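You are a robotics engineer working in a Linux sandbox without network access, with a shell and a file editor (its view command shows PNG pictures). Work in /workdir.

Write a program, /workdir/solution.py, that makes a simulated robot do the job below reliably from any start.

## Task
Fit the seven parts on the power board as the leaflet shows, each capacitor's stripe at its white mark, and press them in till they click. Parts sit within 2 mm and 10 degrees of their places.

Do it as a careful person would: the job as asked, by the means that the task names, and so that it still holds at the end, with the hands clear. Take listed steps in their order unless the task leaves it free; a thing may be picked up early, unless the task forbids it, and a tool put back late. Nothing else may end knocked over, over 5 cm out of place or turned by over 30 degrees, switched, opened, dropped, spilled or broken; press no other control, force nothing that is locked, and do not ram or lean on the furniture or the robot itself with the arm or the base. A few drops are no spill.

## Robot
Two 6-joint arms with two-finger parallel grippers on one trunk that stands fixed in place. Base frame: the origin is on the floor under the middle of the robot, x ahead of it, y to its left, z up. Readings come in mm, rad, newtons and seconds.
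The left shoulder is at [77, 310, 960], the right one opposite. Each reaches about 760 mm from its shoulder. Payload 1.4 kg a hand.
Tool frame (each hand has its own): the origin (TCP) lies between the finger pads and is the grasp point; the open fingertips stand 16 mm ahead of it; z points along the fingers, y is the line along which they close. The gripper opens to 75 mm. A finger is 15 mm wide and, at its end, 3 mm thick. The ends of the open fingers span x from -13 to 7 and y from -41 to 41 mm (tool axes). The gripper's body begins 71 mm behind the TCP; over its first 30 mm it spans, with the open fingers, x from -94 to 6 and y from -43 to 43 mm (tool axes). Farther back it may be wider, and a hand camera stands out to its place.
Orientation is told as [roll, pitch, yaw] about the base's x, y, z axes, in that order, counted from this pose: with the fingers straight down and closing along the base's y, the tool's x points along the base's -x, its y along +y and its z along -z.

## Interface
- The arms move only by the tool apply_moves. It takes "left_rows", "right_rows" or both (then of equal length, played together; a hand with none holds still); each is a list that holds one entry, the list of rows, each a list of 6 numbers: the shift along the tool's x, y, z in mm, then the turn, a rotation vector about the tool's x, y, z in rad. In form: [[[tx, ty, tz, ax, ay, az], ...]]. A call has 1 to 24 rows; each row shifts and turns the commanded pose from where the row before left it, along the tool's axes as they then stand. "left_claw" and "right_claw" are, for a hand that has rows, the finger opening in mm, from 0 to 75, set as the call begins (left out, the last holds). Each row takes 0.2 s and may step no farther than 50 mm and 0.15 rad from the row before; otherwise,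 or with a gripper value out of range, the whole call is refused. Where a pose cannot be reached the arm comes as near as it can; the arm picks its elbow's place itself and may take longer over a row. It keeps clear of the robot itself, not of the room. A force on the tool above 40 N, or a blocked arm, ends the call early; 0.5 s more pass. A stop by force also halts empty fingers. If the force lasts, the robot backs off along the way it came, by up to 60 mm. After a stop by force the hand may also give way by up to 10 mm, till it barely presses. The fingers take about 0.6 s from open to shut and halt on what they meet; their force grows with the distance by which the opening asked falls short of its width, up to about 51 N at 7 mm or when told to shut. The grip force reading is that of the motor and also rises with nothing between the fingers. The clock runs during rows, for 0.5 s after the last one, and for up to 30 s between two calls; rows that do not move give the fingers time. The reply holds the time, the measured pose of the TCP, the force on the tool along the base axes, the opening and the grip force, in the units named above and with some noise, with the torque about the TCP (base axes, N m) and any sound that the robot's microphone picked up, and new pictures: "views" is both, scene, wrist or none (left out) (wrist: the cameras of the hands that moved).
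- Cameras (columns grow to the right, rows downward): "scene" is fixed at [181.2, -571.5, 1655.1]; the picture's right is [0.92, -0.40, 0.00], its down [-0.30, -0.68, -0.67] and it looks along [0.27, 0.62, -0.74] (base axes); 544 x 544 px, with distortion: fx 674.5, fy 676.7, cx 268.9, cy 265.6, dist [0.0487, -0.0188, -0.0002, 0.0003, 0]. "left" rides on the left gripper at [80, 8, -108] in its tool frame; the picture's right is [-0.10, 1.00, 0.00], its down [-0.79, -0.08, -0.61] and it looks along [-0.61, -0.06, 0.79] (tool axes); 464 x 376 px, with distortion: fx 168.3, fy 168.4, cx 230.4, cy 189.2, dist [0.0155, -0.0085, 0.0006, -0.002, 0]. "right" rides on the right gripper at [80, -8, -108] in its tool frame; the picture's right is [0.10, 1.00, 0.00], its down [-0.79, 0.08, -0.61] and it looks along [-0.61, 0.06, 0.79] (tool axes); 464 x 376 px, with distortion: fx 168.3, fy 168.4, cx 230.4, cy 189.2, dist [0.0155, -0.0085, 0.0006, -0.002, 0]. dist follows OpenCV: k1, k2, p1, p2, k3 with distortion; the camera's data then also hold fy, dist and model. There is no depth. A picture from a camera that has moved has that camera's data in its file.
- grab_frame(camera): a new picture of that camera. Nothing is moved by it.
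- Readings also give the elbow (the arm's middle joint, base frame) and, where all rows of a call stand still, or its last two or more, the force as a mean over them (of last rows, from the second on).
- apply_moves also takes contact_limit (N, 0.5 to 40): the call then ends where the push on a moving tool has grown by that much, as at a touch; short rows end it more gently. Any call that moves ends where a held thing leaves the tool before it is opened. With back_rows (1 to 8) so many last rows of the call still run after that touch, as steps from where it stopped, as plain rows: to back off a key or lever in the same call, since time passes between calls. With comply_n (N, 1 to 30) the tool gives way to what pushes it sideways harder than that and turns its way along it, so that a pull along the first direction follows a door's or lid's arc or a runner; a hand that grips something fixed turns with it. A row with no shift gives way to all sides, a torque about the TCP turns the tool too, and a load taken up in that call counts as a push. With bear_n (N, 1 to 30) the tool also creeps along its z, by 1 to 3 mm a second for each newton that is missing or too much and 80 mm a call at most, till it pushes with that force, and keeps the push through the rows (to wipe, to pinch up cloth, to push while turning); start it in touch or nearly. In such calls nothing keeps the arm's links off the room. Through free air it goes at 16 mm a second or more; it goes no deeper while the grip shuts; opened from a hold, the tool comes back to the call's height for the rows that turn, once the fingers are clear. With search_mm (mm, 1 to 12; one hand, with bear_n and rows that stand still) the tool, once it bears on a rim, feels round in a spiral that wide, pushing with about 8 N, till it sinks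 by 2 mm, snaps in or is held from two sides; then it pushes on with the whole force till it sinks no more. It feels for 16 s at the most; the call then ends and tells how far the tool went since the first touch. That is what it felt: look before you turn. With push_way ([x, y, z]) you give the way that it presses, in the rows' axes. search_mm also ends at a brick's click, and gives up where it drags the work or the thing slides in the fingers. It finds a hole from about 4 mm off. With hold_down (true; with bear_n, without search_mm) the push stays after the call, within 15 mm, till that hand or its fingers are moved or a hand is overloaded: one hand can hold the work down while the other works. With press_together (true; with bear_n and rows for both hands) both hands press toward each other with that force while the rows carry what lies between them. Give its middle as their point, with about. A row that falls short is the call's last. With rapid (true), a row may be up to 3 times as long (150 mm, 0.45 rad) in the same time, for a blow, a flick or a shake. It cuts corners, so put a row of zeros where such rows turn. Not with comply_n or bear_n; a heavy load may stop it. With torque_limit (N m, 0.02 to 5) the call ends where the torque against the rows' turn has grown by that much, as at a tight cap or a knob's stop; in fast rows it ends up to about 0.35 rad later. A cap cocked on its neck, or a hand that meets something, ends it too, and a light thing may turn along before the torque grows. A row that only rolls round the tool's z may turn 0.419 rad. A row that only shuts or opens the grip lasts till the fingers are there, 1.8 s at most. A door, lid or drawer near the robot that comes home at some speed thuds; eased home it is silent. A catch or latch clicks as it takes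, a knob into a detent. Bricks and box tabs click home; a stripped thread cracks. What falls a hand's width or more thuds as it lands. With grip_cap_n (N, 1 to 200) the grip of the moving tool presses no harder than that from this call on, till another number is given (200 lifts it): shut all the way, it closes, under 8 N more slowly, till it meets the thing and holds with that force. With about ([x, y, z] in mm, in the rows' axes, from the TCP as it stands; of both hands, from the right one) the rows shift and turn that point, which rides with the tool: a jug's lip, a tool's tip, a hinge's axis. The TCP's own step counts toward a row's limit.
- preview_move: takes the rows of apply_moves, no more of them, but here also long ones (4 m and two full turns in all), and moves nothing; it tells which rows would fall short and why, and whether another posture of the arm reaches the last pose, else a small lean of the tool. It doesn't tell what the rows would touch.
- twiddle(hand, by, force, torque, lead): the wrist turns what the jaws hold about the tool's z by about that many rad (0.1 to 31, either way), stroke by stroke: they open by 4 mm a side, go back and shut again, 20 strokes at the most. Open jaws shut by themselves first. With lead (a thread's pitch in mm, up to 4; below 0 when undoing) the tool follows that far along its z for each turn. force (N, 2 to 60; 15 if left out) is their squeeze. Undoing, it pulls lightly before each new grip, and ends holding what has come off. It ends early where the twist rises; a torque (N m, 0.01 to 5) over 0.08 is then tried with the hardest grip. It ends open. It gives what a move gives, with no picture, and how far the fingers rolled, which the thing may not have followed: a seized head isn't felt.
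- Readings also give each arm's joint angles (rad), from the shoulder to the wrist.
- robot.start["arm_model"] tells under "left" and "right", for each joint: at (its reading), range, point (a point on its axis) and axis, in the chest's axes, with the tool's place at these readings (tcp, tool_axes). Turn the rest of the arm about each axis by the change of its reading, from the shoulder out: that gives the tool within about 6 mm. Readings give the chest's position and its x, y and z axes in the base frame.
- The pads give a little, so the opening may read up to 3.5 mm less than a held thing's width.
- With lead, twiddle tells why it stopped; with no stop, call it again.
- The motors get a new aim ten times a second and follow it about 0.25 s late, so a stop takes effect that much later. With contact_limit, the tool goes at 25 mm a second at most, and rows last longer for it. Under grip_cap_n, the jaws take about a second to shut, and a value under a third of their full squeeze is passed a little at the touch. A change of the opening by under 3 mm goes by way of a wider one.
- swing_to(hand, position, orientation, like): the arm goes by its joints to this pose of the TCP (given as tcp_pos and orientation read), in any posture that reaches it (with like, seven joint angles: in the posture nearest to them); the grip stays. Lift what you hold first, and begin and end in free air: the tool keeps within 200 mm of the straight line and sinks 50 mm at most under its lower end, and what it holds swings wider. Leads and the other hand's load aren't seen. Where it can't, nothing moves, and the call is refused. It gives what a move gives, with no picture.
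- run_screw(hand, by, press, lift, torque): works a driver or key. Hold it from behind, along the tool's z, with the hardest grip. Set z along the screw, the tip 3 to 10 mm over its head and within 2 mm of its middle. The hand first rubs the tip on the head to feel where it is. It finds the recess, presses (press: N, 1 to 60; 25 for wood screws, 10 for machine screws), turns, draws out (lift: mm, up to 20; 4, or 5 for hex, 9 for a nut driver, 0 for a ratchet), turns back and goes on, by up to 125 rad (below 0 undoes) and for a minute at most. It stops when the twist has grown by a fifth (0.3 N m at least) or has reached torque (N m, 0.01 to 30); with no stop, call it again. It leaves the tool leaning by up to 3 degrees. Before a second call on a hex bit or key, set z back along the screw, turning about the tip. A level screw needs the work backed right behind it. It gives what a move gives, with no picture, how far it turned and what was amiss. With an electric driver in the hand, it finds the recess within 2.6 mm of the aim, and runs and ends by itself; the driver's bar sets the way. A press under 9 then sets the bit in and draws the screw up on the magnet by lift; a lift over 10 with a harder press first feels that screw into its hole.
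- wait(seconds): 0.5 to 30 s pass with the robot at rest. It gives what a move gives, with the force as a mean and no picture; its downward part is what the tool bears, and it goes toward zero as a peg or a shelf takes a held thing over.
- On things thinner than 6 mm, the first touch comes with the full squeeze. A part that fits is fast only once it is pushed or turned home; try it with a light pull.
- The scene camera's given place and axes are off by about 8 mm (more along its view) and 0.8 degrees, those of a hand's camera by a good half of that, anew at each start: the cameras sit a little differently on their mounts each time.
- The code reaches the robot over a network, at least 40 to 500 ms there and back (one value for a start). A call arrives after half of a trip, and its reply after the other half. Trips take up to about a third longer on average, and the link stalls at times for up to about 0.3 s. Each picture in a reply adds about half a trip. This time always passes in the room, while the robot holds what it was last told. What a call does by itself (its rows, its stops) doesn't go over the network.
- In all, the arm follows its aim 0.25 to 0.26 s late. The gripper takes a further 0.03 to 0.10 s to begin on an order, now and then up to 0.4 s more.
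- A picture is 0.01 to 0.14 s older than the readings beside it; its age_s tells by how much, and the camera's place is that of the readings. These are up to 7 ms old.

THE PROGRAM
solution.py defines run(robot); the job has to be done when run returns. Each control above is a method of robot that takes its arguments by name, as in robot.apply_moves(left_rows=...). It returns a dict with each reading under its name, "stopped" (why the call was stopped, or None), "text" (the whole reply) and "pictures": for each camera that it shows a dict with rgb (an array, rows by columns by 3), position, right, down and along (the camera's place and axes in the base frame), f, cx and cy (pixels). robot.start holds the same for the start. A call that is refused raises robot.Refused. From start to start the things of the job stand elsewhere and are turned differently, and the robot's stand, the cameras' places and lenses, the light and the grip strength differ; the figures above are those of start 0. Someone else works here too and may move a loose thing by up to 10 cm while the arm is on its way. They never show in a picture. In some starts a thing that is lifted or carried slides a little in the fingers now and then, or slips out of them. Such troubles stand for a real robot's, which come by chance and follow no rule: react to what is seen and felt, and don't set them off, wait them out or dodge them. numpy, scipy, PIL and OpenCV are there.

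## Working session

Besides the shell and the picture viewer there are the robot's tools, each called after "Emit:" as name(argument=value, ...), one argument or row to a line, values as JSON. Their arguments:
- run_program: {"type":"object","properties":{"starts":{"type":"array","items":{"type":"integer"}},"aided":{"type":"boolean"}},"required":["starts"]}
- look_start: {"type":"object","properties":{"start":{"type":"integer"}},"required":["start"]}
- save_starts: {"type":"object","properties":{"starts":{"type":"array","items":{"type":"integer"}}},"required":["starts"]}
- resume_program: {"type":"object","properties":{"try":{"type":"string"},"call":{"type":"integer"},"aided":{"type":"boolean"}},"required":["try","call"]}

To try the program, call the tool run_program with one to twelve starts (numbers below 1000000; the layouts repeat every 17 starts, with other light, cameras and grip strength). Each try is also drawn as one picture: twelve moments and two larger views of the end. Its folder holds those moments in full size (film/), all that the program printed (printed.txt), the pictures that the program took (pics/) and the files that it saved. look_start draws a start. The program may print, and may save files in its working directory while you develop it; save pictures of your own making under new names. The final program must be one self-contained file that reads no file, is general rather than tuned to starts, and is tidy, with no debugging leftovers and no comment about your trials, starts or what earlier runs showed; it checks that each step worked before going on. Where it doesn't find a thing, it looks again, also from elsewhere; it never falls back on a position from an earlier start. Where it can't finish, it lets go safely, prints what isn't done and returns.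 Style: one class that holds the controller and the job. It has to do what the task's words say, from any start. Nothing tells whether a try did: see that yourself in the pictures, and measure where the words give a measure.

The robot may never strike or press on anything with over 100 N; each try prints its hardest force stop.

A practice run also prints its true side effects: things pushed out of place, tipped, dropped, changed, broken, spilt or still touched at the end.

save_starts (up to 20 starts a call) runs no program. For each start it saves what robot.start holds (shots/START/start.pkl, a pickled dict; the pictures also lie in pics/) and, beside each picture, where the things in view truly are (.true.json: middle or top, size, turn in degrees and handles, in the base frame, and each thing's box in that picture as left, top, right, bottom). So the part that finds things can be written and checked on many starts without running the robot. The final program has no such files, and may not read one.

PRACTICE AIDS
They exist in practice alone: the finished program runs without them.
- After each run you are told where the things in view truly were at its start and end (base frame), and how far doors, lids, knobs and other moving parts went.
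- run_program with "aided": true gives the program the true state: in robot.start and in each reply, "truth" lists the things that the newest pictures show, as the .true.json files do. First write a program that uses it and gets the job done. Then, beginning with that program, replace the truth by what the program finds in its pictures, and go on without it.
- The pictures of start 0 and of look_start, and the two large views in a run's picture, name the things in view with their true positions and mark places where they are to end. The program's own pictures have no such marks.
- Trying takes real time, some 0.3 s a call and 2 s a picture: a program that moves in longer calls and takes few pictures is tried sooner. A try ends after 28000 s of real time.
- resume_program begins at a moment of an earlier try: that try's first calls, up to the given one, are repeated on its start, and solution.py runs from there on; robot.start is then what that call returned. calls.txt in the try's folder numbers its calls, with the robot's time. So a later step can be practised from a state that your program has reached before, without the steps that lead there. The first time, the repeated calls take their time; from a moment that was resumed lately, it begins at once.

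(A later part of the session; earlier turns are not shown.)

Emit:
run_program(
  starts=[2001,2002,2003,2004,2005,2006,2007,2008,2009,2010,2011,2012],
)

```text
start 2001: the program ran to its end; ended at 1038 s after 348 calls; force stops 0; side effects: none; picture: runs/023_start2001/film.png
truly, at the start (base frame, mm): barrel jack middle [423.0, -266.0, 779.0], turned -62.0 degrees; ring choke middle [270.0, 83.0, 782.0], turned -11.0 degrees; small capacitor middle [278.0, -335.0, 782.0], turned -9.0 degrees; small capacitor middle [317.0, -314.0, 783.0], turned -73.0 degrees; transformer middle [322.0, 92.0, 786.0], turned -82.0 degrees; heat sink middle [387.0, 94.0, 783.0], turned 75.0 degrees; large capacitor middle [370.0, -294.0, 787.0], turned -45.0 degrees; left parts block middle [322.0, 92.0, 768.0], turned -82.0 degrees; right parts block middle [359.0, -300.0, 768.0], turned -62.0 degrees; power board leaflet middle [600.0, 42.0, 893.0], turned -103.0 degrees
truly, at the end (base frame, mm): barrel jack middle [352.0, -102.0, 793.0], turned -88.0 degrees; ring choke middle [354.0, -7.0, 800.0], turned -90.0 degrees; small capacitor middle [409.0, -94.0, 799.0], turned -91.0 degrees; small capacitor middle [382.0, -94.0, 799.0], turned -94.0 degrees; transformer middle [400.0, -50.0, 800.0], turned -88.0 degrees; heat sink middle [354.0, -53.0, 802.0], turned -89.0 degrees; large capacitor middle [400.0, -6.0, 804.0], turned -90.0 degrees; right parts block middle [359.0, -300.0, 768.0], turned -62.0 degrees; left parts block middle [322.0, 92.0, 768.0], turned -82.0 degrees; clear blister tray middle [580.0, 650.0, 830.0], turned 90.0 degrees; clear blister tray middle [580.0, 650.0, 810.0], turned 90.0 degrees; clear blister tray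 middle [580.0, 649.0, 790.0], turned 89.0 degrees; clear blister tray middle [580.0, 651.0, 770.0], turned 90.0 degrees
Setback: the right hand has met something.
All seven parts sit in the board.

start 2002: the program ran to its end; ended at 1025 s after 298 calls; force stops 0; side effects: none; picture: runs/023_start2002/film.png
truly, at the start (base frame, mm): barrel jack middle [651.0, -208.0, 779.0], turned -118.0 degrees; ring choke middle [344.0, 281.0, 782.0], turned 24.0 degrees; small capacitor middle [520.0, -138.0, 785.0], turned -118.0 degrees; small capacitor middle [560.0, -160.0, 785.0], turned -28.0 degrees; transformer middle [397.0, 293.0, 786.0], turned -75.0 degrees; heat sink middle [501.0, 376.0, 769.0], turned -113.0 degrees; large capacitor middle [570.0, -215.0, 779.0], turned 68.0 degrees; left parts block middle [397.0, 293.0, 768.0], turned -75.0 degrees; right parts block middle [586.0, -174.0, 768.0], turned -118.0 degrees; power board leaflet middle [695.0, 154.0, 893.0], turned -89.0 degrees
truly, at the end (base frame, mm): barrel jack middle [452.0, -2.0, 793.0], turned -88.0 degrees; ring choke middle [454.0, 93.0, 800.0], turned -93.0 degrees; small capacitor middle [482.0, 6.0, 799.0], turned -87.0 degrees; small capacitor middle [509.0, 6.0, 799.0], turned -88.0 degrees; transformer middle [500.0, 50.0, 800.0], turned -90.0 degrees; heat sink middle [454.0, 47.0, 802.0], turned -91.0 degrees; large capacitor middle [500.0, 94.0, 804.0], turned -90.0 degrees; left parts block middle [397.0, 293.0, 768.0], turned -75.0 degrees; right parts block middle [587.0, -175.0, 768.0], turned -118.0 degrees
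Setback: it isn't clear how the barrel jack lies.
Setback: it isn't clear how the barrel jack lies.
Setback: it isn't clear how the heat sink lies.
Setback: it isn't clear how the heat sink lies.
All seven parts sit in the board.

start 2003: the program ran to its end; ended at 1513 s after 479 calls; force stops 0; side effects: none; picture: runs/023_start2003/film.png
truly, at the start (base frame, mm): barrel jack middle [605.0, -231.0, 779.0], turned -110.0 degrees; ring choke middle [248.0, 264.0, 782.0], turned -1.0 degrees; small capacitor middle [454.0, -161.0, 782.0], turned -48.0 degrees; small capacitor middle [541.0, -152.0, 766.0], turned -60.0 degrees; transformer middle [324.0, 237.0, 786.0], turned -106.0 degrees; heat sink middle [368.0, 157.0, 768.0], turned 76.0 degrees; large capacitor middle [557.0, -224.0, 787.0], turned -1.0 degrees; left parts block middle [324.0, 237.0, 768.0], turned -106.0 degrees; power board leaflet middle [597.0, 110.0, 893.0], turned -74.0 degrees; right parts block middle [536.0, -207.0, 768.0], turned -110.0 degrees
truly, at the end (base frame, mm): barrel jack middle [402.0, -52.0, 793.0], turned -89.0 degrees; ring choke middle [404.0, 43.0, 800.0], turned -93.0 degrees; small capacitor middle [432.0, -44.0, 799.0], turned -88.0 degrees; small capacitor middle [459.0, -44.0, 799.0], turned -92.0 degrees; transformer middle [450.0, 0.0, 800.0], turned -88.0 degrees; heat sink middle [404.0, -3.0, 802.0], turned -89.0 degrees; large capacitor middle [450.0, 44.0, 804.0], turned -89.0 degrees; left parts block middle [324.0, 237.0, 768.0], turned -106.0 degrees; right parts block middle [537.0, -207.0, 768.0], turned -110.0 degrees; power board leaflet middle [597.0, 110.0, 893.0], turned -74.0 degrees
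Setback: the small capacitor isn't where it was.
Setback: the right hand has met something.
Setback: the small capacitor isn't where it was.
Setback: the small capacitor isn't where it was.
Setback: the small capacitor isn't where it was.
Setback: the small capacitor isn't where it was.
Setback: the small capacitor isn't where it was.
Setback: the small capacitor slipped out of the left hand.
Setback: the right hand's fingers missed the small capacitor.
Setback: the heat sink has shifted in the fingers.
All seven parts sit in the board.

start 2004: the program ran to its end; ended at 883 s after 317 calls; force stops 0; side effects: none; picture: runs/023_start2004/film.png
truly, at the start (base frame, mm): barrel jack middle [614.0, -238.0, 768.0], turned -159.0 degrees; ring choke middle [374.0, 261.0, 786.0], turned -58.0 degrees; small capacitor middle [460.0, -243.0, 785.0], turned -69.0 degrees; small capacitor middle [523.0, -225.0, 782.0], turned -154.0 degrees; transformer middle [421.0, 291.0, 786.0], turned -58.0 degrees; heat sink middle [486.0, 361.0, 783.0], turned 10.0 degrees; large capacitor middle [549.0, -209.0, 790.0], turned -159.0 degrees; left parts block middle [421.0, 291.0, 768.0], turned -58.0 degrees; right parts block middle [530.0, -216.0, 768.0], turned -69.0 degrees
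truly, at the end (base frame, mm): barrel jack middle [502.0, -2.0, 793.0], turned -88.0 degrees; ring choke middle [504.0, 93.0, 800.0], turned -92.0 degrees; small capacitor middle [532.0, 6.0, 799.0], turned -89.0 degrees; small capacitor middle [559.0, 6.0, 799.0], turned -88.0 degrees; transformer middle [550.0, 50.0, 800.0], turned -90.0 degrees; heat sink middle [504.0, 47.0, 802.0], turned -88.0 degrees; large capacitor middle [550.0, 94.0, 804.0], turned -91.0 degrees; left parts block middle [421.0, 291.0, 768.0], turned -58.0 degrees; right parts block middle [529.0, -216.0, 768.0], turned -69.0 degrees
Setback: the ring choke slipped out of the left hand.
Setback: the heat sink doesn't go into its holes.
All seven parts sit in the board.

start 2005: the program ran to its end; ended at 478 s after 180 calls; force stops 0; side effects: none; picture: runs/023_start2005/film.png
truly, at the start (base frame, mm): barrel jack middle [494.0, -244.0, 779.0], turned -76.0 degrees; ring choke middle [507.0, 200.0, 786.0], turned -84.0 degrees; small capacitor middle [351.0, -279.0, 785.0], turned -76.0 degrees; small capacitor middle [394.0, -268.0, 785.0], turned 14.0 degrees; transformer middle [562.0, 205.0, 786.0], turned -84.0 degrees; heat sink middle [621.0, 211.0, 788.0], turned -84.0 degrees; large capacitor middle [443.0, -256.0, 790.0], turned -166.0 degrees; right parts block middle [423.0, -261.0, 768.0], turned -76.0 degrees; left parts block middle [562.0, 205.0, 768.0], turned -84.0 degrees
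truly, at the end (base frame, mm): barrel jack middle [502.0, -102.0, 793.0], turned -88.0 degrees; ring choke middle [504.0, -7.0, 800.0], turned -89.0 degrees; small capacitor middle [559.0, -94.0, 799.0], turned -89.0 degrees; small capacitor middle [532.0, -94.0, 799.0], turned -88.0 degrees; transformer middle [550.0, -50.0, 800.0], turned -90.0 degrees; heat sink middle [504.0, -53.0, 802.0], turned -89.0 degrees; large capacitor middle [550.0, -6.0, 804.0], turned -90.0 degrees; right parts block middle [423.0, -261.0, 768.0], turned -76.0 degrees; left parts block middle [562.0, 205.0, 768.0], turned -84.0 degrees
All seven parts sit in the board.

start 2006: the program ran to its end; ended at 1072 s after 378 calls; force stops 0; side effects: none; picture: runs/023_start2006/film.png
truly, at the start (base frame, mm): barrel jack middle [505.0, -135.0, 779.0], turned -86.0 degrees; ring choke middle [361.0, 237.0, 782.0], turned 45.0 degrees; small capacitor middle [361.0, -101.0, 773.0], turned -94.0 degrees; small capacitor middle [402.0, -142.0, 785.0], turned 4.0 degrees; transformer middle [446.0, 256.0, 786.0], turned -70.0 degrees; heat sink middle [528.0, 220.0, 768.0], turned -111.0 degrees; large capacitor middle [452.0, -138.0, 790.0], turned -176.0 degrees; right parts block middle [432.0, -140.0, 768.0], turned -86.0 degrees; left parts block middle [446.0, 256.0, 768.0], turned -70.0 degrees
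truly, at the end (base frame, mm): barrel jack middle [452.0, -52.0, 793.0], turned -92.0 degrees; ring choke middle [454.0, 43.0, 800.0], turned -91.0 degrees; small capacitor middle [509.0, -44.0, 799.0], turned -90.0 degrees; small capacitor middle [482.0, -44.0, 799.0], turned -89.0 degrees; transformer middle [500.0, 0.0, 800.0], turned -89.0 degrees; heat sink middle [454.0, -3.0, 802.0], turned -90.0 degrees; large capacitor middle [500.0, 44.0, 804.0], turned -90.0 degrees; left parts block middle [446.0, 256.0, 768.0], turned -70.0 degrees; right parts block middle [431.0, -139.0, 768.0], turned -86.0 degrees
Setback: it isn't clear how the heat sink lies.
Setback: the heat sink doesn't go into its holes.
All seven parts sit in the board.

start 2007: the program ran to its end; ended at 1638 s after 482 calls; force stops 0; side effects: none; picture: runs/023_start2007/film.png
truly, at the start (base frame, mm): barrel jack middle [504.0, -186.0, 779.0], turned -68.0 degrees; ring choke middle [425.0, 163.0, 782.0], turned -66.0 degrees; small capacitor middle [366.0, -240.0, 785.0], turned -68.0 degrees; small capacitor middle [391.0, -148.0, 767.0], turned -1.0 degrees; transformer middle [459.0, 156.0, 786.0], turned -78.0 degrees; heat sink middle [517.0, 168.0, 788.0], turned -78.0 degrees; large capacitor middle [454.0, -205.0, 790.0], turned -158.0 degrees; right parts block middle [436.0, -213.0, 768.0], turned -68.0 degrees; left parts block middle [459.0, 156.0, 768.0], turned -78.0 degrees; power board leaflet middle [685.0, -85.0, 893.0], turned -92.0 degrees
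truly, at the end (base frame, mm): barrel jack middle [402.0, -102.0, 793.0], turned -90.0 degrees; ring choke middle [404.0, -7.0, 800.0], turned -90.0 degrees; small capacitor middle [459.0, -94.0, 799.0], turned -85.0 degrees; small capacitor middle [432.0, -94.0, 799.0], turned -93.0 degrees; transformer middle [450.0, -50.0, 800.0], turned -90.0 degrees; heat sink middle [404.0, -53.0, 802.0], turned -90.0 degrees; large capacitor middle [450.0, -6.0, 804.0], turned -89.0 degrees; right parts block middle [435.0, -213.0, 768.0], turned -68.0 degrees; left parts block middle [459.0, 156.0, 768.0], turned -78.0 degrees
Setback: the small capacitor lies otherwise than it seemed.
Setback: the small capacitor's stripe isn't to be seen.
Setback: the small capacitor's stripe isn't to be seen.
Setback: the small capacitor's stripe isn't to be seen.
Setback: the small capacitor's stripe isn't to be seen.
Setback: the small capacitor's stripe isn't to be seen.
Setback: the small capacitor's stripe isn't to be seen.
Setback: the small capacitor's stripe isn't to be seen.
Setback: the small capacitor's stripe isn't to be seen.
Setback: the small capacitor's stripe isn't to be seen.
Setback: the small capacitor's stripe isn't to be seen.
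Setback: the small capacitor's stripe isn't to be seen.
Setback: the small capacitor's stripe isn't to be seen.
Setback: the small capacitor slipped out of the right hand.
Setback: no hand gets at the small capacitor.
Setback: the small capacitor's stripe isn't to be seen.
All seven parts sit in the board.

start 2008: the program ran to its end; ended at 1164 s after 378 calls; force stops 0; side effects: none; picture: runs/023_start2008/film.png
truly, at the start (base frame, mm): barrel jack middle [510.0, -281.0, 767.0], turned -157.0 degrees; ring choke middle [523.0, 292.0, 766.0], turned 35.0 degrees; small capacitor middle [355.0, -268.0, 785.0], turned -72.0 degrees; small capacitor middle [398.0, -254.0, 785.0], turned 18.0 degrees; transformer middle [554.0, 210.0, 786.0], turned -110.0 degrees; heat sink middle [633.0, 166.0, 783.0], turned -173.0 degrees; large capacitor middle [445.0, -239.0, 790.0], turned -162.0 degrees; right parts block middle [426.0, -245.0, 768.0], turned -72.0 degrees; left parts block middle [554.0, 210.0, 768.0], turned -110.0 degrees
truly, at the end (base frame, mm): barrel jack middle [502.0, -102.0, 793.0], turned -92.0 degrees; ring choke middle [504.0, -7.0, 800.0], turned -90.0 degrees; small capacitor middle [559.0, -94.0, 799.0], turned -88.0 degrees; small capacitor middle [532.0, -94.0, 799.0], turned -90.0 degrees; transformer middle [550.0, -50.0, 800.0], turned -90.0 degrees; heat sink middle [504.0, -53.0, 802.0], turned -90.0 degrees; large capacitor middle [550.0, -6.0, 804.0], turned -89.0 degrees; right parts block middle [426.0, -245.0, 768.0], turned -72.0 degrees; left parts block middle [554.0, 210.0, 768.0], turned -110.0 degrees
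Setback: the heat sink doesn't go into its holes.
All seven parts sit in the board.

start 2009: the program ran to its end; ended at 624 s after 233 calls; force stops 0; side effects: none; picture: runs/023_start2009/film.png
truly, at the start (base frame, mm): barrel jack middle [548.0, -123.0, 779.0], turned -70.0 degrees; ring choke middle [290.0, 302.0, 766.0], turned 76.0 degrees; small capacitor middle [409.0, -174.0, 785.0], turned -70.0 degrees; small capacitor middle [451.0, -159.0, 785.0], turned 20.0 degrees; transformer middle [377.0, 259.0, 786.0], turned -79.0 degrees; heat sink middle [436.0, 271.0, 788.0], turned -79.0 degrees; large capacitor middle [498.0, -141.0, 790.0], turned -160.0 degrees; left parts block middle [377.0, 259.0, 768.0], turned -79.0 degrees; power board leaflet middle [660.0, 178.0, 893.0], turned -73.0 degrees; right parts block middle [479.0, -148.0, 768.0], turned -70.0 degrees
truly, at the end (base frame, mm): barrel jack middle [452.0, -2.0, 793.0], turned -92.0 degrees; ring choke middle [454.0, 93.0, 800.0], turned 92.0 degrees; small capacitor middle [482.0, 6.0, 799.0], turned -89.0 degrees; small capacitor middle [509.0, 6.0, 799.0], turned -90.0 degrees; transformer middle [500.0, 50.0, 800.0], turned -90.0 degrees; heat sink middle [454.0, 47.0, 802.0], turned -88.0 degrees; large capacitor middle [500.0, 94.0, 804.0], turned -91.0 degrees; left parts block middle [377.0, 259.0, 768.0], turned -79.0 degrees; right parts block middle [479.0, -148.0, 768.0], turned -70.0 degrees
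Setback: the right hand's fingers missed the ring choke.
Setback: the right hand's fingers missed the ring choke.
All seven parts sit in the board.

start 2010: the program ran to its end; ended at 592 s after 218 calls; force stops 0; side effects: none; picture: runs/023_start2010/film.png
truly, at the start (base frame, mm): barrel jack middle [606.0, -194.0, 784.0], turned -172.0 degrees; ring choke middle [280.0, 240.0, 782.0], turned -24.0 degrees; small capacitor middle [470.0, -231.0, 785.0], turned -72.0 degrees; small capacitor middle [513.0, -217.0, 785.0], turned 18.0 degrees; transformer middle [335.0, 216.0, 786.0], turned -115.0 degrees; heat sink middle [389.0, 191.0, 788.0], turned -115.0 degrees; large capacitor middle [560.0, -201.0, 790.0], turned -162.0 degrees; left parts block middle [335.0, 216.0, 768.0], turned -115.0 degrees; right parts block middle [541.0, -208.0, 768.0], turned -72.0 degrees; power board leaflet middle [613.0, 110.0, 893.0], turned -76.0 degrees
truly, at the end (base frame, mm): barrel jack middle [402.0, -52.0, 793.0], turned -88.0 degrees; ring choke middle [404.0, 43.0, 800.0], turned 90.0 degrees; small capacitor middle [432.0, -44.0, 799.0], turned -89.0 degrees; small capacitor middle [459.0, -44.0, 799.0], turned -85.0 degrees; transformer middle [450.0, 0.0, 800.0], turned -89.0 degrees; heat sink middle [404.0, -3.0, 802.0], turned -90.0 degrees; large capacitor middle [450.0, 44.0, 804.0], turned -91.0 degrees; left parts block middle [335.0, 216.0, 768.0], turned -115.0 degrees; right parts block middle [540.0, -208.0, 768.0], turned -72.0 degrees
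All seven parts sit in the board.

start 2011: the program ran to its end; ended at 1074 s after 366 calls; force stops 0; side effects: none; picture: runs/023_start2011/film.png
truly, at the start (base frame, mm): barrel jack middle [475.0, -124.0, 783.0], turned 107.0 degrees; ring choke middle [517.0, 281.0, 782.0], turned -50.0 degrees; small capacitor middle [332.0, -116.0, 783.0], turned 80.0 degrees; small capacitor middle [368.0, -147.0, 783.0], turned 39.0 degrees; transformer middle [448.0, 240.0, 786.0], turned -69.0 degrees; heat sink middle [310.0, 208.0, 768.0], turned 85.0 degrees; large capacitor middle [423.0, -136.0, 790.0], turned -177.0 degrees; right parts block middle [404.0, -137.0, 768.0], turned -87.0 degrees; left parts block middle [448.0, 240.0, 768.0], turned -69.0 degrees
truly, at the end (base frame, mm): barrel jack middle [452.0, 48.0, 793.0], turned -88.0 degrees; ring choke middle [454.0, 143.0, 800.0], turned -90.0 degrees; small capacitor middle [509.0, 56.0, 799.0], turned -89.0 degrees; small capacitor middle [482.0, 56.0, 799.0], turned -90.0 degrees; transformer middle [500.0, 100.0, 800.0], turned -90.0 degrees; heat sink middle [454.0, 97.0, 802.0], turned -89.0 degrees; large capacitor middle [500.0, 144.0, 804.0], turned -91.0 degrees; left parts block middle [448.0, 240.0, 768.0], turned -69.0 degrees; right parts block middle [404.0, -136.0, 768.0], turned -87.0 degrees
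Setback: the left arm has no clear way.
Setback: the left hand's fingers missed the small capacitor.
All seven parts sit in the board.

start 2012: the program ran to its end; ended at 1074 s after 356 calls; force stops 0; side effects: none; picture: runs/023_start2012/film.png
truly, at the start (base frame, mm): barrel jack middle [525.0, -209.0, 779.0], turned -95.0 degrees; ring choke middle [387.0, 306.0, 786.0], turned -107.0 degrees; small capacitor middle [320.0, -187.0, 766.0], turned -81.0 degrees; small capacitor middle [422.0, -199.0, 785.0], turned -5.0 degrees; transformer middle [440.0, 290.0, 786.0], turned -107.0 degrees; heat sink middle [563.0, 241.0, 768.0], turned -13.0 degrees; large capacitor middle [494.0, -151.0, 778.0], turned -91.0 degrees; right parts block middle [452.0, -202.0, 768.0], turned -95.0 degrees; left parts block middle [440.0, 290.0, 768.0], turned -107.0 degrees; power board leaflet middle [696.0, 62.0, 893.0], turned -91.0 degrees
truly, at the end (base frame, mm): barrel jack middle [452.0, -2.0, 793.0], turned -91.0 degrees; ring choke middle [454.0, 93.0, 800.0], turned 91.0 degrees; small capacitor middle [509.0, 6.0, 799.0], turned -92.0 degrees; small capacitor middle [482.0, 6.0, 799.0], turned -90.0 degrees; transformer middle [500.0, 50.0, 800.0], turned -90.0 degrees; heat sink middle [454.0, 47.0, 802.0], turned -90.0 degrees; large capacitor middle [500.0, 94.0, 804.0], turned -91.0 degrees; left parts block middle [439.0, 289.0, 768.0], turned -107.0 degrees; right parts block middle [452.0, -202.0, 768.0], turned -95.0 degrees
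Setback: the small capacitor slipped out of the left hand.
Setback: the small capacitor slipped out of the right hand.
Setback: the right arm has no clear way.
All seven parts sit in the board.
```

```bash
cd /workdir; ls runs/023_start2007 runs/023_start2007/pics | head -20; ls runs/023_start2007/pics | wc -l; sed -n '60,75p' runs/023_start2007/calls.txt | cut -c1-160; grep -h "inspect small\|PICK small\|PLAN small\|!!!\|confirm small\|NAMED small" runs/022_start1803/out.txt | cut -c1-290 | head -20
```

```text
runs/023_start2007:
calls.txt
film
film.png
pics
printed.txt
solution.py

runs/023_start2007/pics:
000_left.json
000_left.png
000_right.json
000_right.png
000_scene.json
000_scene.png
001_left.json
001_left.png
001_right.json
001_right.png
004_left.json
466
60 210.6 s apply_moves
61 211.6 s apply_moves
62 213.1 s apply_moves
63 215.0 s apply_moves
64 219.3 s apply_moves
65 221.5 s apply_moves
66 223.4 s apply_moves
67 223.5 s grab_frame
68 225.5 s apply_moves
69 228.2 s apply_moves
70 229.3 s apply_moves
71 231.8 s apply_moves
72 235.3 s apply_moves
73 240.7 s apply_moves
74 244.8 s apply_moves
75 248.4 s apply_moves
162 NAMED small capacitor vs [-2.3  0.9  0.2] yaw -0/-1 tilt 91/90 [0, 6, 10, 16]
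162 NAMED small capacitor vs [-0.6 -0.2  0.9] yaw -66/-68 tilt 1/0 [0]
318 PICK small capacitor right 13.68 lay 13.00 44.64 [ 0.    0.02 -1.  ]
328 confirm small capacitor [ 0.66 -0.24 -0.8  -0.47  3.09 -0.25] miss 0.08 0.04 359 -1257.87 [0, 7, 12, 17] vs [-1.6  0.6 -0.6] yaw -1/-1 tilt 91/90
331 confirm small capacitor [-0.28  0.25 -0.14  0.01  3.24 -0.09] miss 0.08 0.03 337 -498.32 [0, 7, 12, 17] vs [-1.9  0.9 -0.8] yaw -1/-1 tilt 91/90
359 inspect small capacitor [ 0.81  0.13 -0.1  27.57  0.52 -0.09] sd [0.62 0.24 0.88 3.27 1.59 0.49] miss 0.21 1321 [-583, -422, -482, -397, -246, -95, -168, -215, -164, -177] [0, 100, 160, 185] [-3.6   2.8  -0.98] vs [-6.7  2.1  0.3] yaw 108/110 tilt 82/82
377 inspect small capacitor [ 0.59 -0.49 -0.93 -9.12 -0.49  0.34] sd [0.59 0.24 0.89 1.86 0.94 0.56] miss 0.12 1342 [-1219, -985, -1057, -773, -835, -688, -743, -749, -850, -649] [0, 233] [-0.02 -1.23  1.23] vs [-4.2  1.5  0.9] yaw 18/20 tilt 139/139
389 inspect small capacitor [ 0.58 -0.01 -0.85 -4.75  0.28 -0.31] sd [0.61 0.23 0.89 4.05 1.4  0.46] miss 0.12 1434 [-1169, -864, -860, -625, -754, -687, -747, -651] [0] [ 0.2  -0.06  0.52] vs [-4.   0.5  1.1] yaw 12/20 tilt 140/139
401 inspect small capacitor [ 0.37 -0.06 -0.46 -0.75  0.87  0.12] sd [0.61 0.23 0.88 3.89 1.34 0.46] miss 0.13 1465 [-1208, -888, -708, -789, -716, -803, -984] [0] [ 0.16 -0.24  1.74] vs [-3.2  0.   1.8] yaw 11/20 tilt 140/140
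401 !!! the small capacitor's stripe isn't to be seen
413 inspect small capacitor [ 0.23  0.02 -0.31  1.95 -0.29 -0.03] sd [0.61 0.24 0.89 3.72 1.36 0.48] miss 0.12 1411 [-1261, -959, -752, -832, -768, -845, -944] [0] [ 0.47 -0.17  0.72] vs [-3.2 -0.1  2.1] yaw 13/19 tilt 140/140
436 inspect small capacitor [ 0.13  0.64 -0.23  4.22 -2.91 -0.23] sd [0.72 0.3  0.91 1.7  0.7  0.43] miss 0.12 1354 [-1301, -852, -767, -770, -776, -801, -914] [0] [-0.97 -1.    0.97] vs [-8.3 -0.9  0.2] yaw 174/172 tilt 13/14
436 PLAN small capacitor right 11.50 lay 48.736839664396925
467 NAMED small capacitor vs [-7.7  0.4  2. ] yaw -167/-168 tilt 92/90 [0, 7, 23, 25]
467 PICK small capacitor left 9.15 pass 13.00 22.24 [ 0.01 -0.03 -1.  ]
473 confirm small capacitor [ 0.04 -0.5  -0.64 -0.14  2.04  0.24] miss 0.05 0.05 566 -1596.19 [0, 8, 29, 30] vs [-7.6 -0.1  1.3] yaw -166/-168 tilt 91/90
475 confirm small capacitor [ 0.   -0.21 -0.24 -0.54  1.9   0.04] miss 0.06 0.08 663 -1425.34 [0, 8, 29, 30] vs [-7.6 -0.3  1.1] yaw -166/-168 tilt 91/90
505 inspect small capacitor [-0.26 -0.52 -1.55  5.76  2.4   0.07] sd [0.57 0.2  0.84 2.13 1.07 0.51] miss 0.17 1610 [-1481, -1445, -1430, -1352, -1208, -1013, -1200, -1161, -1172, -1257] [0, 51, 223] [1.8  0.82 1.24] vs [-3.2  1.4  1.5] yaw -114/-113 tilt 93/93
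519 inspect small capacitor [ 0.05  0.15  0.33  4.12 -1.85 -0.71] sd [0.54 0.22 0.92 1.48 1.   0.48] miss 0.17 1556 [-1337, -1077, -871, -880, -836, -982, -878, -903, -844] [0] [-0.13  0.51  0.42] vs [-5.8  2.2  2.2] yaw -22/-25 tilt 36/36
519 PLAN small capacitor left 7.07 ('pass', np.float64(13.0), np.float64(19.84), array([2.3])) 28.759356437939974
```

View /workdir/runs/023_start2007/film.png

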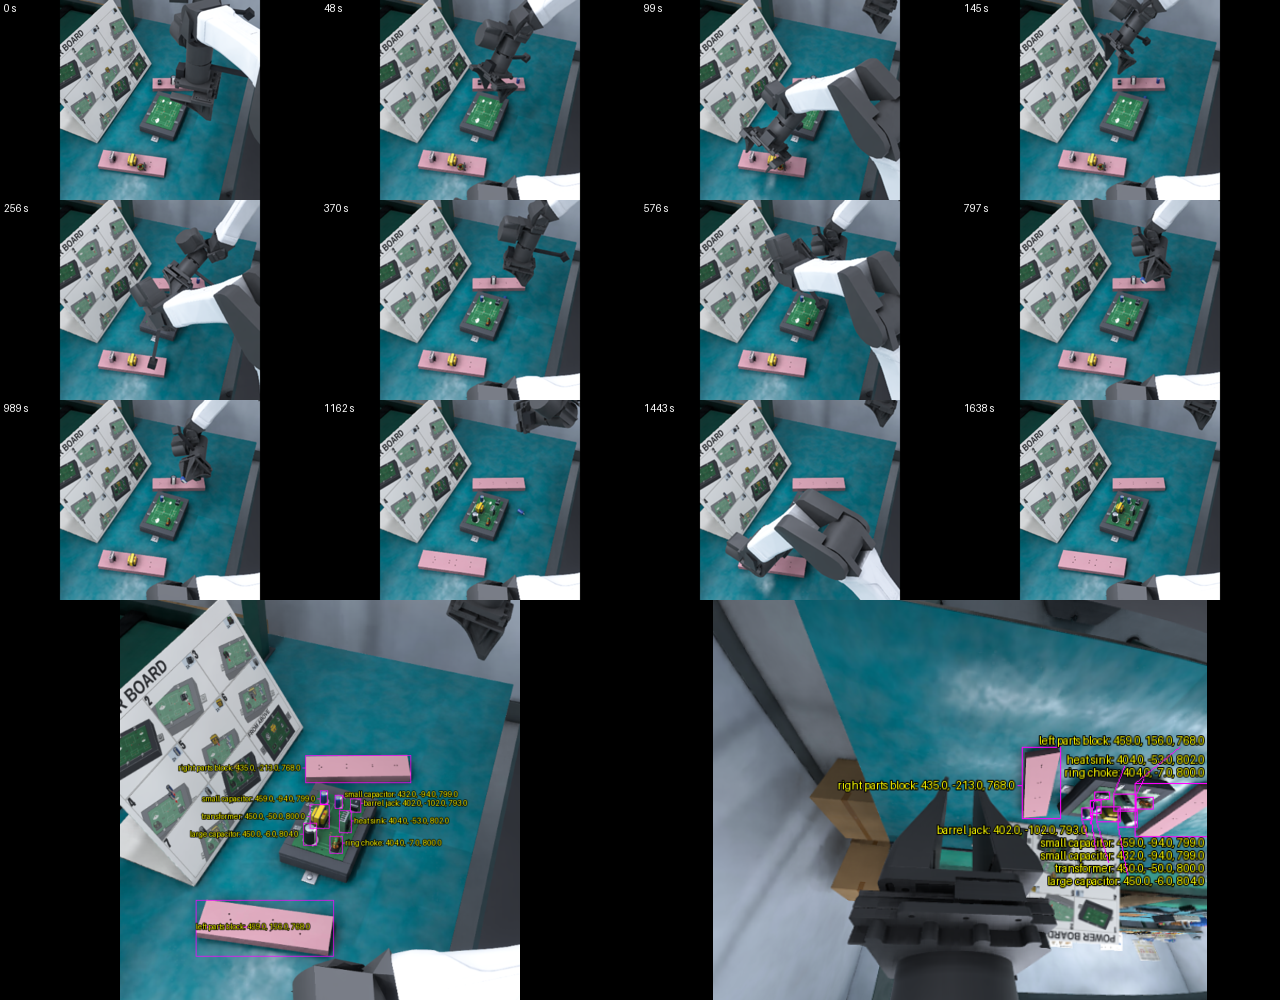

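```bash
cd /workdir; md5sum solution.py /tmp/solution_023.py; wc -l solution.py src/*; cat src/70_hold.py
```

```text
6dbe340d7d5aa080a5f34542c0b81c94  solution.py
6dbe340d7d5aa080a5f34542c0b81c94  /tmp/solution_023.py
  2682 solution.py
   217 src/00_head.py
   176 src/10_cam.py
    80 src/20_hand.py
   160 src/30_parts.py
    92 src/35_grasp.py
   345 src/40_fit.py
   114 src/45_map.py
   272 src/50_rig.py
   171 src/60_plan.py
   450 src/65_survey.py
   189 src/68_choose.py
   230 src/70_hold.py
   136 src/75_insert.py
    88 src/80_job.py
  5402 total
    # ------------------------------------------------------------ a part in the hand

    def hand_shot(self, hand, view, step=0.5):
        """A shot of the part that a hand holds, in that hand's tool frame."""
        held, other = self.held[hand], inv(view.other) @ self.eye(view.hand)
        kind = held.part.kind
        shot = make_shot(view, self.eye(hand) if view.hand == hand else other, carry(held.grip, kind.middle),
                         kind.radius + 9, step)
        shot.cover = np.minimum(self.own_hand(view, shot.rays, 0.8, shot.turned),
                                finger_depth(shot.rays, other @ shot.turned, view.other_opening, 1.5))
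        shot.slip = 0.1 if view.hand == hand else 2.5
        return shot

    def line_up(self, view):
        """Corrects where a view has the other hand, by the part that this holds."""
        held = self.held[OTHER[view.hand]]
        for reach in (6, 1.5):
            move = lined_up(held.part.kind, held.grip, self.hand_shot(OTHER[view.hand], view, 0.9), reach)
            view.other = view.other @ pose(None, move)

    def check_grip(self, hand, view, board=None):
        """Follows small shifts of a part in the fingers; after a larger one it has to be inspected anew.

        If its pins stand on the board, given in the tool's frame, that tells how far it is from the camera.
        A shift that shows again after the inspection is this view's own error."""
        held, loose = self.held[hand], 1 if board is None else 2
        kind, shot = held.part.kind, self.hand_shot(hand, view)
        for neighbour, frame in self.seated():
            depth = cast(grown(neighbour, 2.0), shot.rays, inv(frame) @ self.camera(view) @ shot.turned)[0]
            shot.cover = np.minimum(shot.cover, depth)
        prior = holding_prior(kind, held.anchor, 0.8 * loose, 0.015 * loose, 0.0)
        fit = refine(kind, held.grip, [shot], prior if board is None else standing_prior(kind, prior, board), (1, 0.5, 0, 0))
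        seen, ray = apart(kind, fit.pose, held.anchor), unit(carry(held.anchor, kind.middle) - self.eye(hand)[:3, 3])
        self.log("grip", hand, kind.name, deg6(seen), "miss", fit.miss, fit.area, fit.cost, self.versus(kind, self.tool(hand) @ fit.pose))  #DBG
        self.keep("grip", hand, [view], held.anchor, fit.pose, kind.name)  #DBG

        def size(off):
            return max(norm(np.cross(off[:3], ray)) / 2.5, abs(off[:3] @ ray) / 4.5, abs(off[4]) / (3.5 * DEG))

        moved = min(seen, seen - held.misread, key=size)
        held.grip = nudged(kind, held.anchor, moved)
        if size(moved) > loose:
            held.doubt, held.misread = 1.0, seen
            raise Mishap(f"the {kind.name} has shifted in the fingers")

    def show(self, hand, side):
        """Turns a side of the held part, given in the tool's frame, to the other hand's camera. Gives both views."""
        held, other = self.held[hand], OTHER[hand]
        tools, costs = self.aloft_poses(hand)
        costs = (costs - 4 * tools[:, :3, :3] @ side @ unit((-0.3, -0.8 * SIDE[hand], 0.55))
                 + 0.4 * abs(self.rough_joints(hand, tools) - self.joints[hand]).max(1))
        for q in (self.joints_for(hand, tools[k]) for k in np.argsort(costs)[:30]):
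            if q is not None and self.room_gap(self.stance(hand, q)) > 20:
                self.travel(hand, q, views="wrist")
                break
        own, tool = self.look(hand), self.tool(hand)
        centre, facing = carry(tool @ held.grip, held.part.kind.middle), tool[:3, :3] @ side

        def cost(eye):
            way, radius = unit(eye - centre), held.part.kind.radius
            behind = centre - way * np.arange(radius + 12, 300, 8)[:, None]
            near_hand = hand_distance(carry(inv(tool), behind), hand, held.width) - radius
            near_fixture = min(box_distance(carry(box.back, behind), box.half).min() for box in self.fixtures.values())
            return (norm(eye - centre) / 70 - 4 * way @ facing + 1.5 * ramp(-near_hand.min(), -5, radius)
                    + 0.5 * ramp(-near_fixture, -40, 0))

        q = self.viewpoint(other, centre, cost, (95, 115, 145), (10, 25, 40, 55), held.part.kind.radius + 2)
        if q is None:
            self.shunned[hand].append(self.joints[hand])
            raise Mishap(f"the {other} hand's camera gets no view of the {held.part.kind.name}")
        self.travel(other, q, views="wrist")
        view = self.look(other)
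        self.park(other)
        self.line_up(view)
        return [own, view]

    def inspect(self, hand):
        """Shows the held part to the other hand's camera till it is sure how the part sits in the fingers."""
        held = self.held[hand]
        part, kind, seen = held.part, held.part.kind, [unit(self.eye(hand)[:3, 3])]
        for _ in range(4):
            ratings = ((SIDES @ np.transpose(seen)).max(1) + 0.6 * SIDES[:, 1] ** 2 + 4 * ramp(-SIDES[:, 2], 0.2, 0.8)
                       + 2 * kind.round * SIDES @ held.grip[:3, 1])
            views = self.show(hand, SIDES[ratings.argmin()])
            seen.append(unit((inv(views[1].other) @ self.eye(OTHER[hand]))[:3, 3] - carry(held.grip, kind.middle)))
            shots, fits = [self.hand_shot(hand, view) for view in views], []
            ways = part.ways + [Record(turn=twin, cost=SURE) for twin in kind.twins]
            for way, lean in itertools.product(ways, (0, -0.25, 0.25) if held.doubt >= 1 else [0]):
                anchor = held.grip @ way.turn
                hold = pinch_of(kind, anchor)
                if (way is ways[0] or not lean) and hold.width == held.width:
                    anchor = centred(kind, anchor)
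                    prior = holding_prior(kind, anchor, 0.8 + 2 * held.doubt, 0.02 + 0.2 * held.doubt, 0.4)
                    fits.append(refine(kind, nudged(kind, anchor, lean * np.eye(6)[4]), shots, prior, (2, 1, 0.5, 0, 0)))
                    fits[-1].way = way
            clarity = min(0.18 / min(fits, key=lambda fit: fit.cost).miss, 1) ** 2
            for fit in fits:
                fit.cost = clarity * fit.cost + fit.way.cost
            best = weigh(part, fits)
            self.log("inspect", kind.name, deg6(apart(kind, best.pose, held.grip)), "sd", deg6(np.sqrt(np.diag(best.spread))), "miss", best.miss, best.area, [int(fit.cost) for fit in fits], [int(way.cost) for way in part.ways], best.slips[1], self.versus(kind, self.tool(hand) @ best.pose))  #DBG
            self.keep("inspect", hand, views, held.grip, best.pose, kind.name)  #DBG
            held.grip = held.anchor = best.pose
            stripe_seen = not kind.round or best.pose[:3, 2] @ best.spread[3:, 3:] @ best.pose[:3, 2] < (3 * DEG) ** 2
            if stripe_seen and clarity > 0.45 and len(part.ways) == 1:
                break
        if not stripe_seen:
            raise Mishap(f"the {kind.name}'s stripe isn't to be seen")
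        held.doubt = 0.0

    # ------------------------------------------------------------ taking and giving

    def confirm(self, part, views):
        """Checks in new views that a part still lies in its place. Gives its pose as they tell it."""
        kind, before = part.kind, part.pose
        centre = carry(before, kind.middle)
        older = [view for view, _, _ in self.views_of(centre, part.views, 2)]
        shots = [self.table_shot(view, centre, kind.radius + 9, 0.65, part) for view in views[::-1] + older]
        for number, shot in enumerate(shots):
            shot.slip = 0.3 if number < len(views) else 2.0
        fits = [refine(kind, before @ way.turn, shots, lying_prior(kind, 0.02, 1.0), (2, 1, 0.5, 0, 0))
                for way in (part.ways if len(views) == 1 else part.ways[:1])]
        for fit, way in zip(fits, part.ways):
            fit.alone = compare(kind, pose(None, fit.slips[0]) @ fit.pose, shots[0], slopes=False)
            fit.cost = way.cost + EVIDENCE * fit.alone.cost
        best = weigh(part, fits) if len(views) == 1 else fits[0]
        self.log("confirm", kind.name, deg6(apart(kind, best.pose, before)), "miss", best.miss, best.alone.miss, best.alone.area, best.alone.cost, [int(way.cost) for way in part.ways], self.versus(kind, best.pose))  #DBG
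        self.keep("confirm", views[0].hand, views[-1:], before, best.pose, kind.name)  #DBG
        wanders = len(views) > 1 and norm(apart(kind, best.pose, before)[:3]) > 5
        if wanders or best.alone.area > 80 and best.alone.cost > -0.5 * best.alone.area:
            raise Moved(f"the {kind.name} isn't where it was")
        part.pose = best.pose
        if norm(turn_of(followed(kind, np.eye(4), before, best.pose))) > 25 * DEG:
            raise Mishap(f"the {kind.name} lies otherwise than it seemed")
        if best.miss + best.alone.miss > 0.5 and part.doubted < 2:
            part.doubted += 1
            raise Mishap(f"it isn't clear how the {kind.name} lies")
        return best.pose

    def offered(self, hand, views):
        """The pose of the part that the other hand holds out, as this hand's new views tell it."""
        held = self.held[OTHER[hand]]
        kind = held.part.kind
        if len(views) == 1:
            self.line_up(views[0])
        else:
            views[-1].other = inv(self.tool(hand)) @ self.camera(views[0]) @ inv(self.eye(hand)) @ views[0].other
        shots = [self.hand_shot(OTHER[hand], view) for view in views]
        for shot in shots:
            shot.slip = 0.3
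        trust = trusting(2.2, 2.2, 2.2, 0.015, 0.015, 0.015)
        fit = refine(kind, held.grip, shots, lambda frame: (apart(kind, frame, held.grip), trust), (1.5, 1, 0.5, 0, 0))
        self.log("offered", kind.name, deg6(apart(kind, fit.pose, held.grip)), "lined", twist_of(inv(self.tool(OTHER[hand])) @ self.tool(hand) @ views[-1].other)[:3], "sd", np.sqrt(np.diag(fit.spread))[:3], "miss", fit.miss, fit.area, fit.cost)  #DBG
        self.keep("offered", OTHER[hand], views[-1:], held.grip, fit.pose, kind.name)  #DBG
        return self.tool(hand) @ views[-1].other @ fit.pose

    def close_on(self, hand, hold):
        """Shuts the fingers, gently at first. Tells whether they have the part by this pinch."""
        self.set_claw(hand, 0, 5, grip_cap_n=6)
        self.log("closing", hand, self.opening(hand), hold.width)  #DBG
        self.set_claw(hand, 0, 2, grip_cap_n=hold.force)
        self.log("closed", hand, self.opening(hand), hold.width, self.reply[hand + "_gripper_force"], self.force(hand))  #DBG
        return abs(self.opening(hand) + 1.0 - hold.width) < 2.0

    def take(self, part, hand, grasp, frame, locate):
        """Grips a part that is expected at frame; locate tells its pose from new views."""
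        kind, target, lead, views = part.kind, frame @ grasp["tool"], 0.0, []
        hold = pinch_of(kind, inv(grasp["tool"]))
        self.claw[hand] = hold.width + APPROACH_ROOM
        self.travel(hand, self.joints_near(hand, target @ shift(z=-STAND_OFF)), views="wrist")
        try:
            for short in (13, 0):
                views.append(self.look(hand))
                seen = locate(views)
                target, frame = followed(kind, target, frame, seen), seen
                self.check_reach(hand, target)
                lead = self.approach(hand, target @ shift(z=-short), -16 * target[:3, 2], lead, 2 if short else 3)
            if not self.close_on(hand, hold):
                self.shunned[hand].append(self.joints[hand])
                self.set_claw(hand, hold.width + APPROACH_ROOM)
                raise Mishap(f"the {hand} hand's fingers missed the {kind.name}")
        except Mishap:
            self.straight(hand, target @ shift(z=-STAND_OFF))
            raise
        grip = centred(kind, inv(self.tool(hand)) @ frame)
        self.held[hand] = Record(part=part, width=hold.width, grip=grip, anchor=grip, upward=frame[2, :3],
                                 doubt=0.0, misread=np.zeros(6))

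    def pick(self, part):
        options = {hand: self.pick_options(part, hand, part.pose) for hand in SIDE}
        plan = self.plan(part, options, True)
        if plan is None:
            self.forget([self.hand_for(part.pose[:3, 3])])
            raise Mishap(f"no hand gets at the {part.kind.name}")
        hand, kind = plan.hand, part.kind
        self.log("PICK", kind.name, hand, plan.cost, "seat" if plan.seat is not None else "pass" if plan.take is not None else "lay", options[hand][0][plan.number]["width"], options[hand][0][plan.number]["area"], (part.pose @ options[hand][0][plan.number]["tool"])[:3, 2])  #DBG
        try:
            self.take(part, hand, options[hand][0][plan.number], part.pose, functools.partial(self.confirm, part))
        except Mishap as mishap:
            part.pose, part.last_seen = None, carry(part.pose, kind.middle)
            if isinstance(mishap, Moved) and part.last_seen[2] > BLOCK_Z:
                self.forget([self.hand_for(part.last_seen)])
            raise
        upright, part.pose = part.pose[2, 2] > 0.99, None
        self.held[hand].doubt = 0.05 * (kind.round or any(way.cost < SURE / 3 for way in part.ways[1:])) if upright else 0.3
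        self.lift(hand, step=6.0)

    def hand_over(self, hand, plan):
        held, other = self.held[hand], OTHER[hand]
        self.travel(hand, plan.joints, views="wrist")
        self.check_grip(hand, self.look(hand))
        try:
            self.take(held.part, other, plan.take, self.tool(hand) @ held.grip, functools.partial(self.offered, other))
        except Mishap:
            self.shunned[hand].append(plan.joints)
            held.doubt = 0.3
            raise
        self.held[hand], self.held[other].doubt = None, 0.1
        self.set_claw(hand, held.width + RELEASE_ROOM)
        self.withdraw(hand)

    def lay_down(self, hand, frame):
        held = self.held[hand]
        target = frame @ inv(held.grip)
        self.travel(hand, self.joints_near(hand, shift(z=HOVER) @ target))
        self.approach(hand, target, 16 * UP, self.approach(hand, shift(z=10) @ target, 16 * UP, tries=2), 1)
        self.held[hand], held.part.last_seen = None, carry(frame, held.part.kind.middle)
        held.part.laid_down += 1
        self.set_claw(hand, held.width + RELEASE_ROOM)
        self.lift(hand)
```

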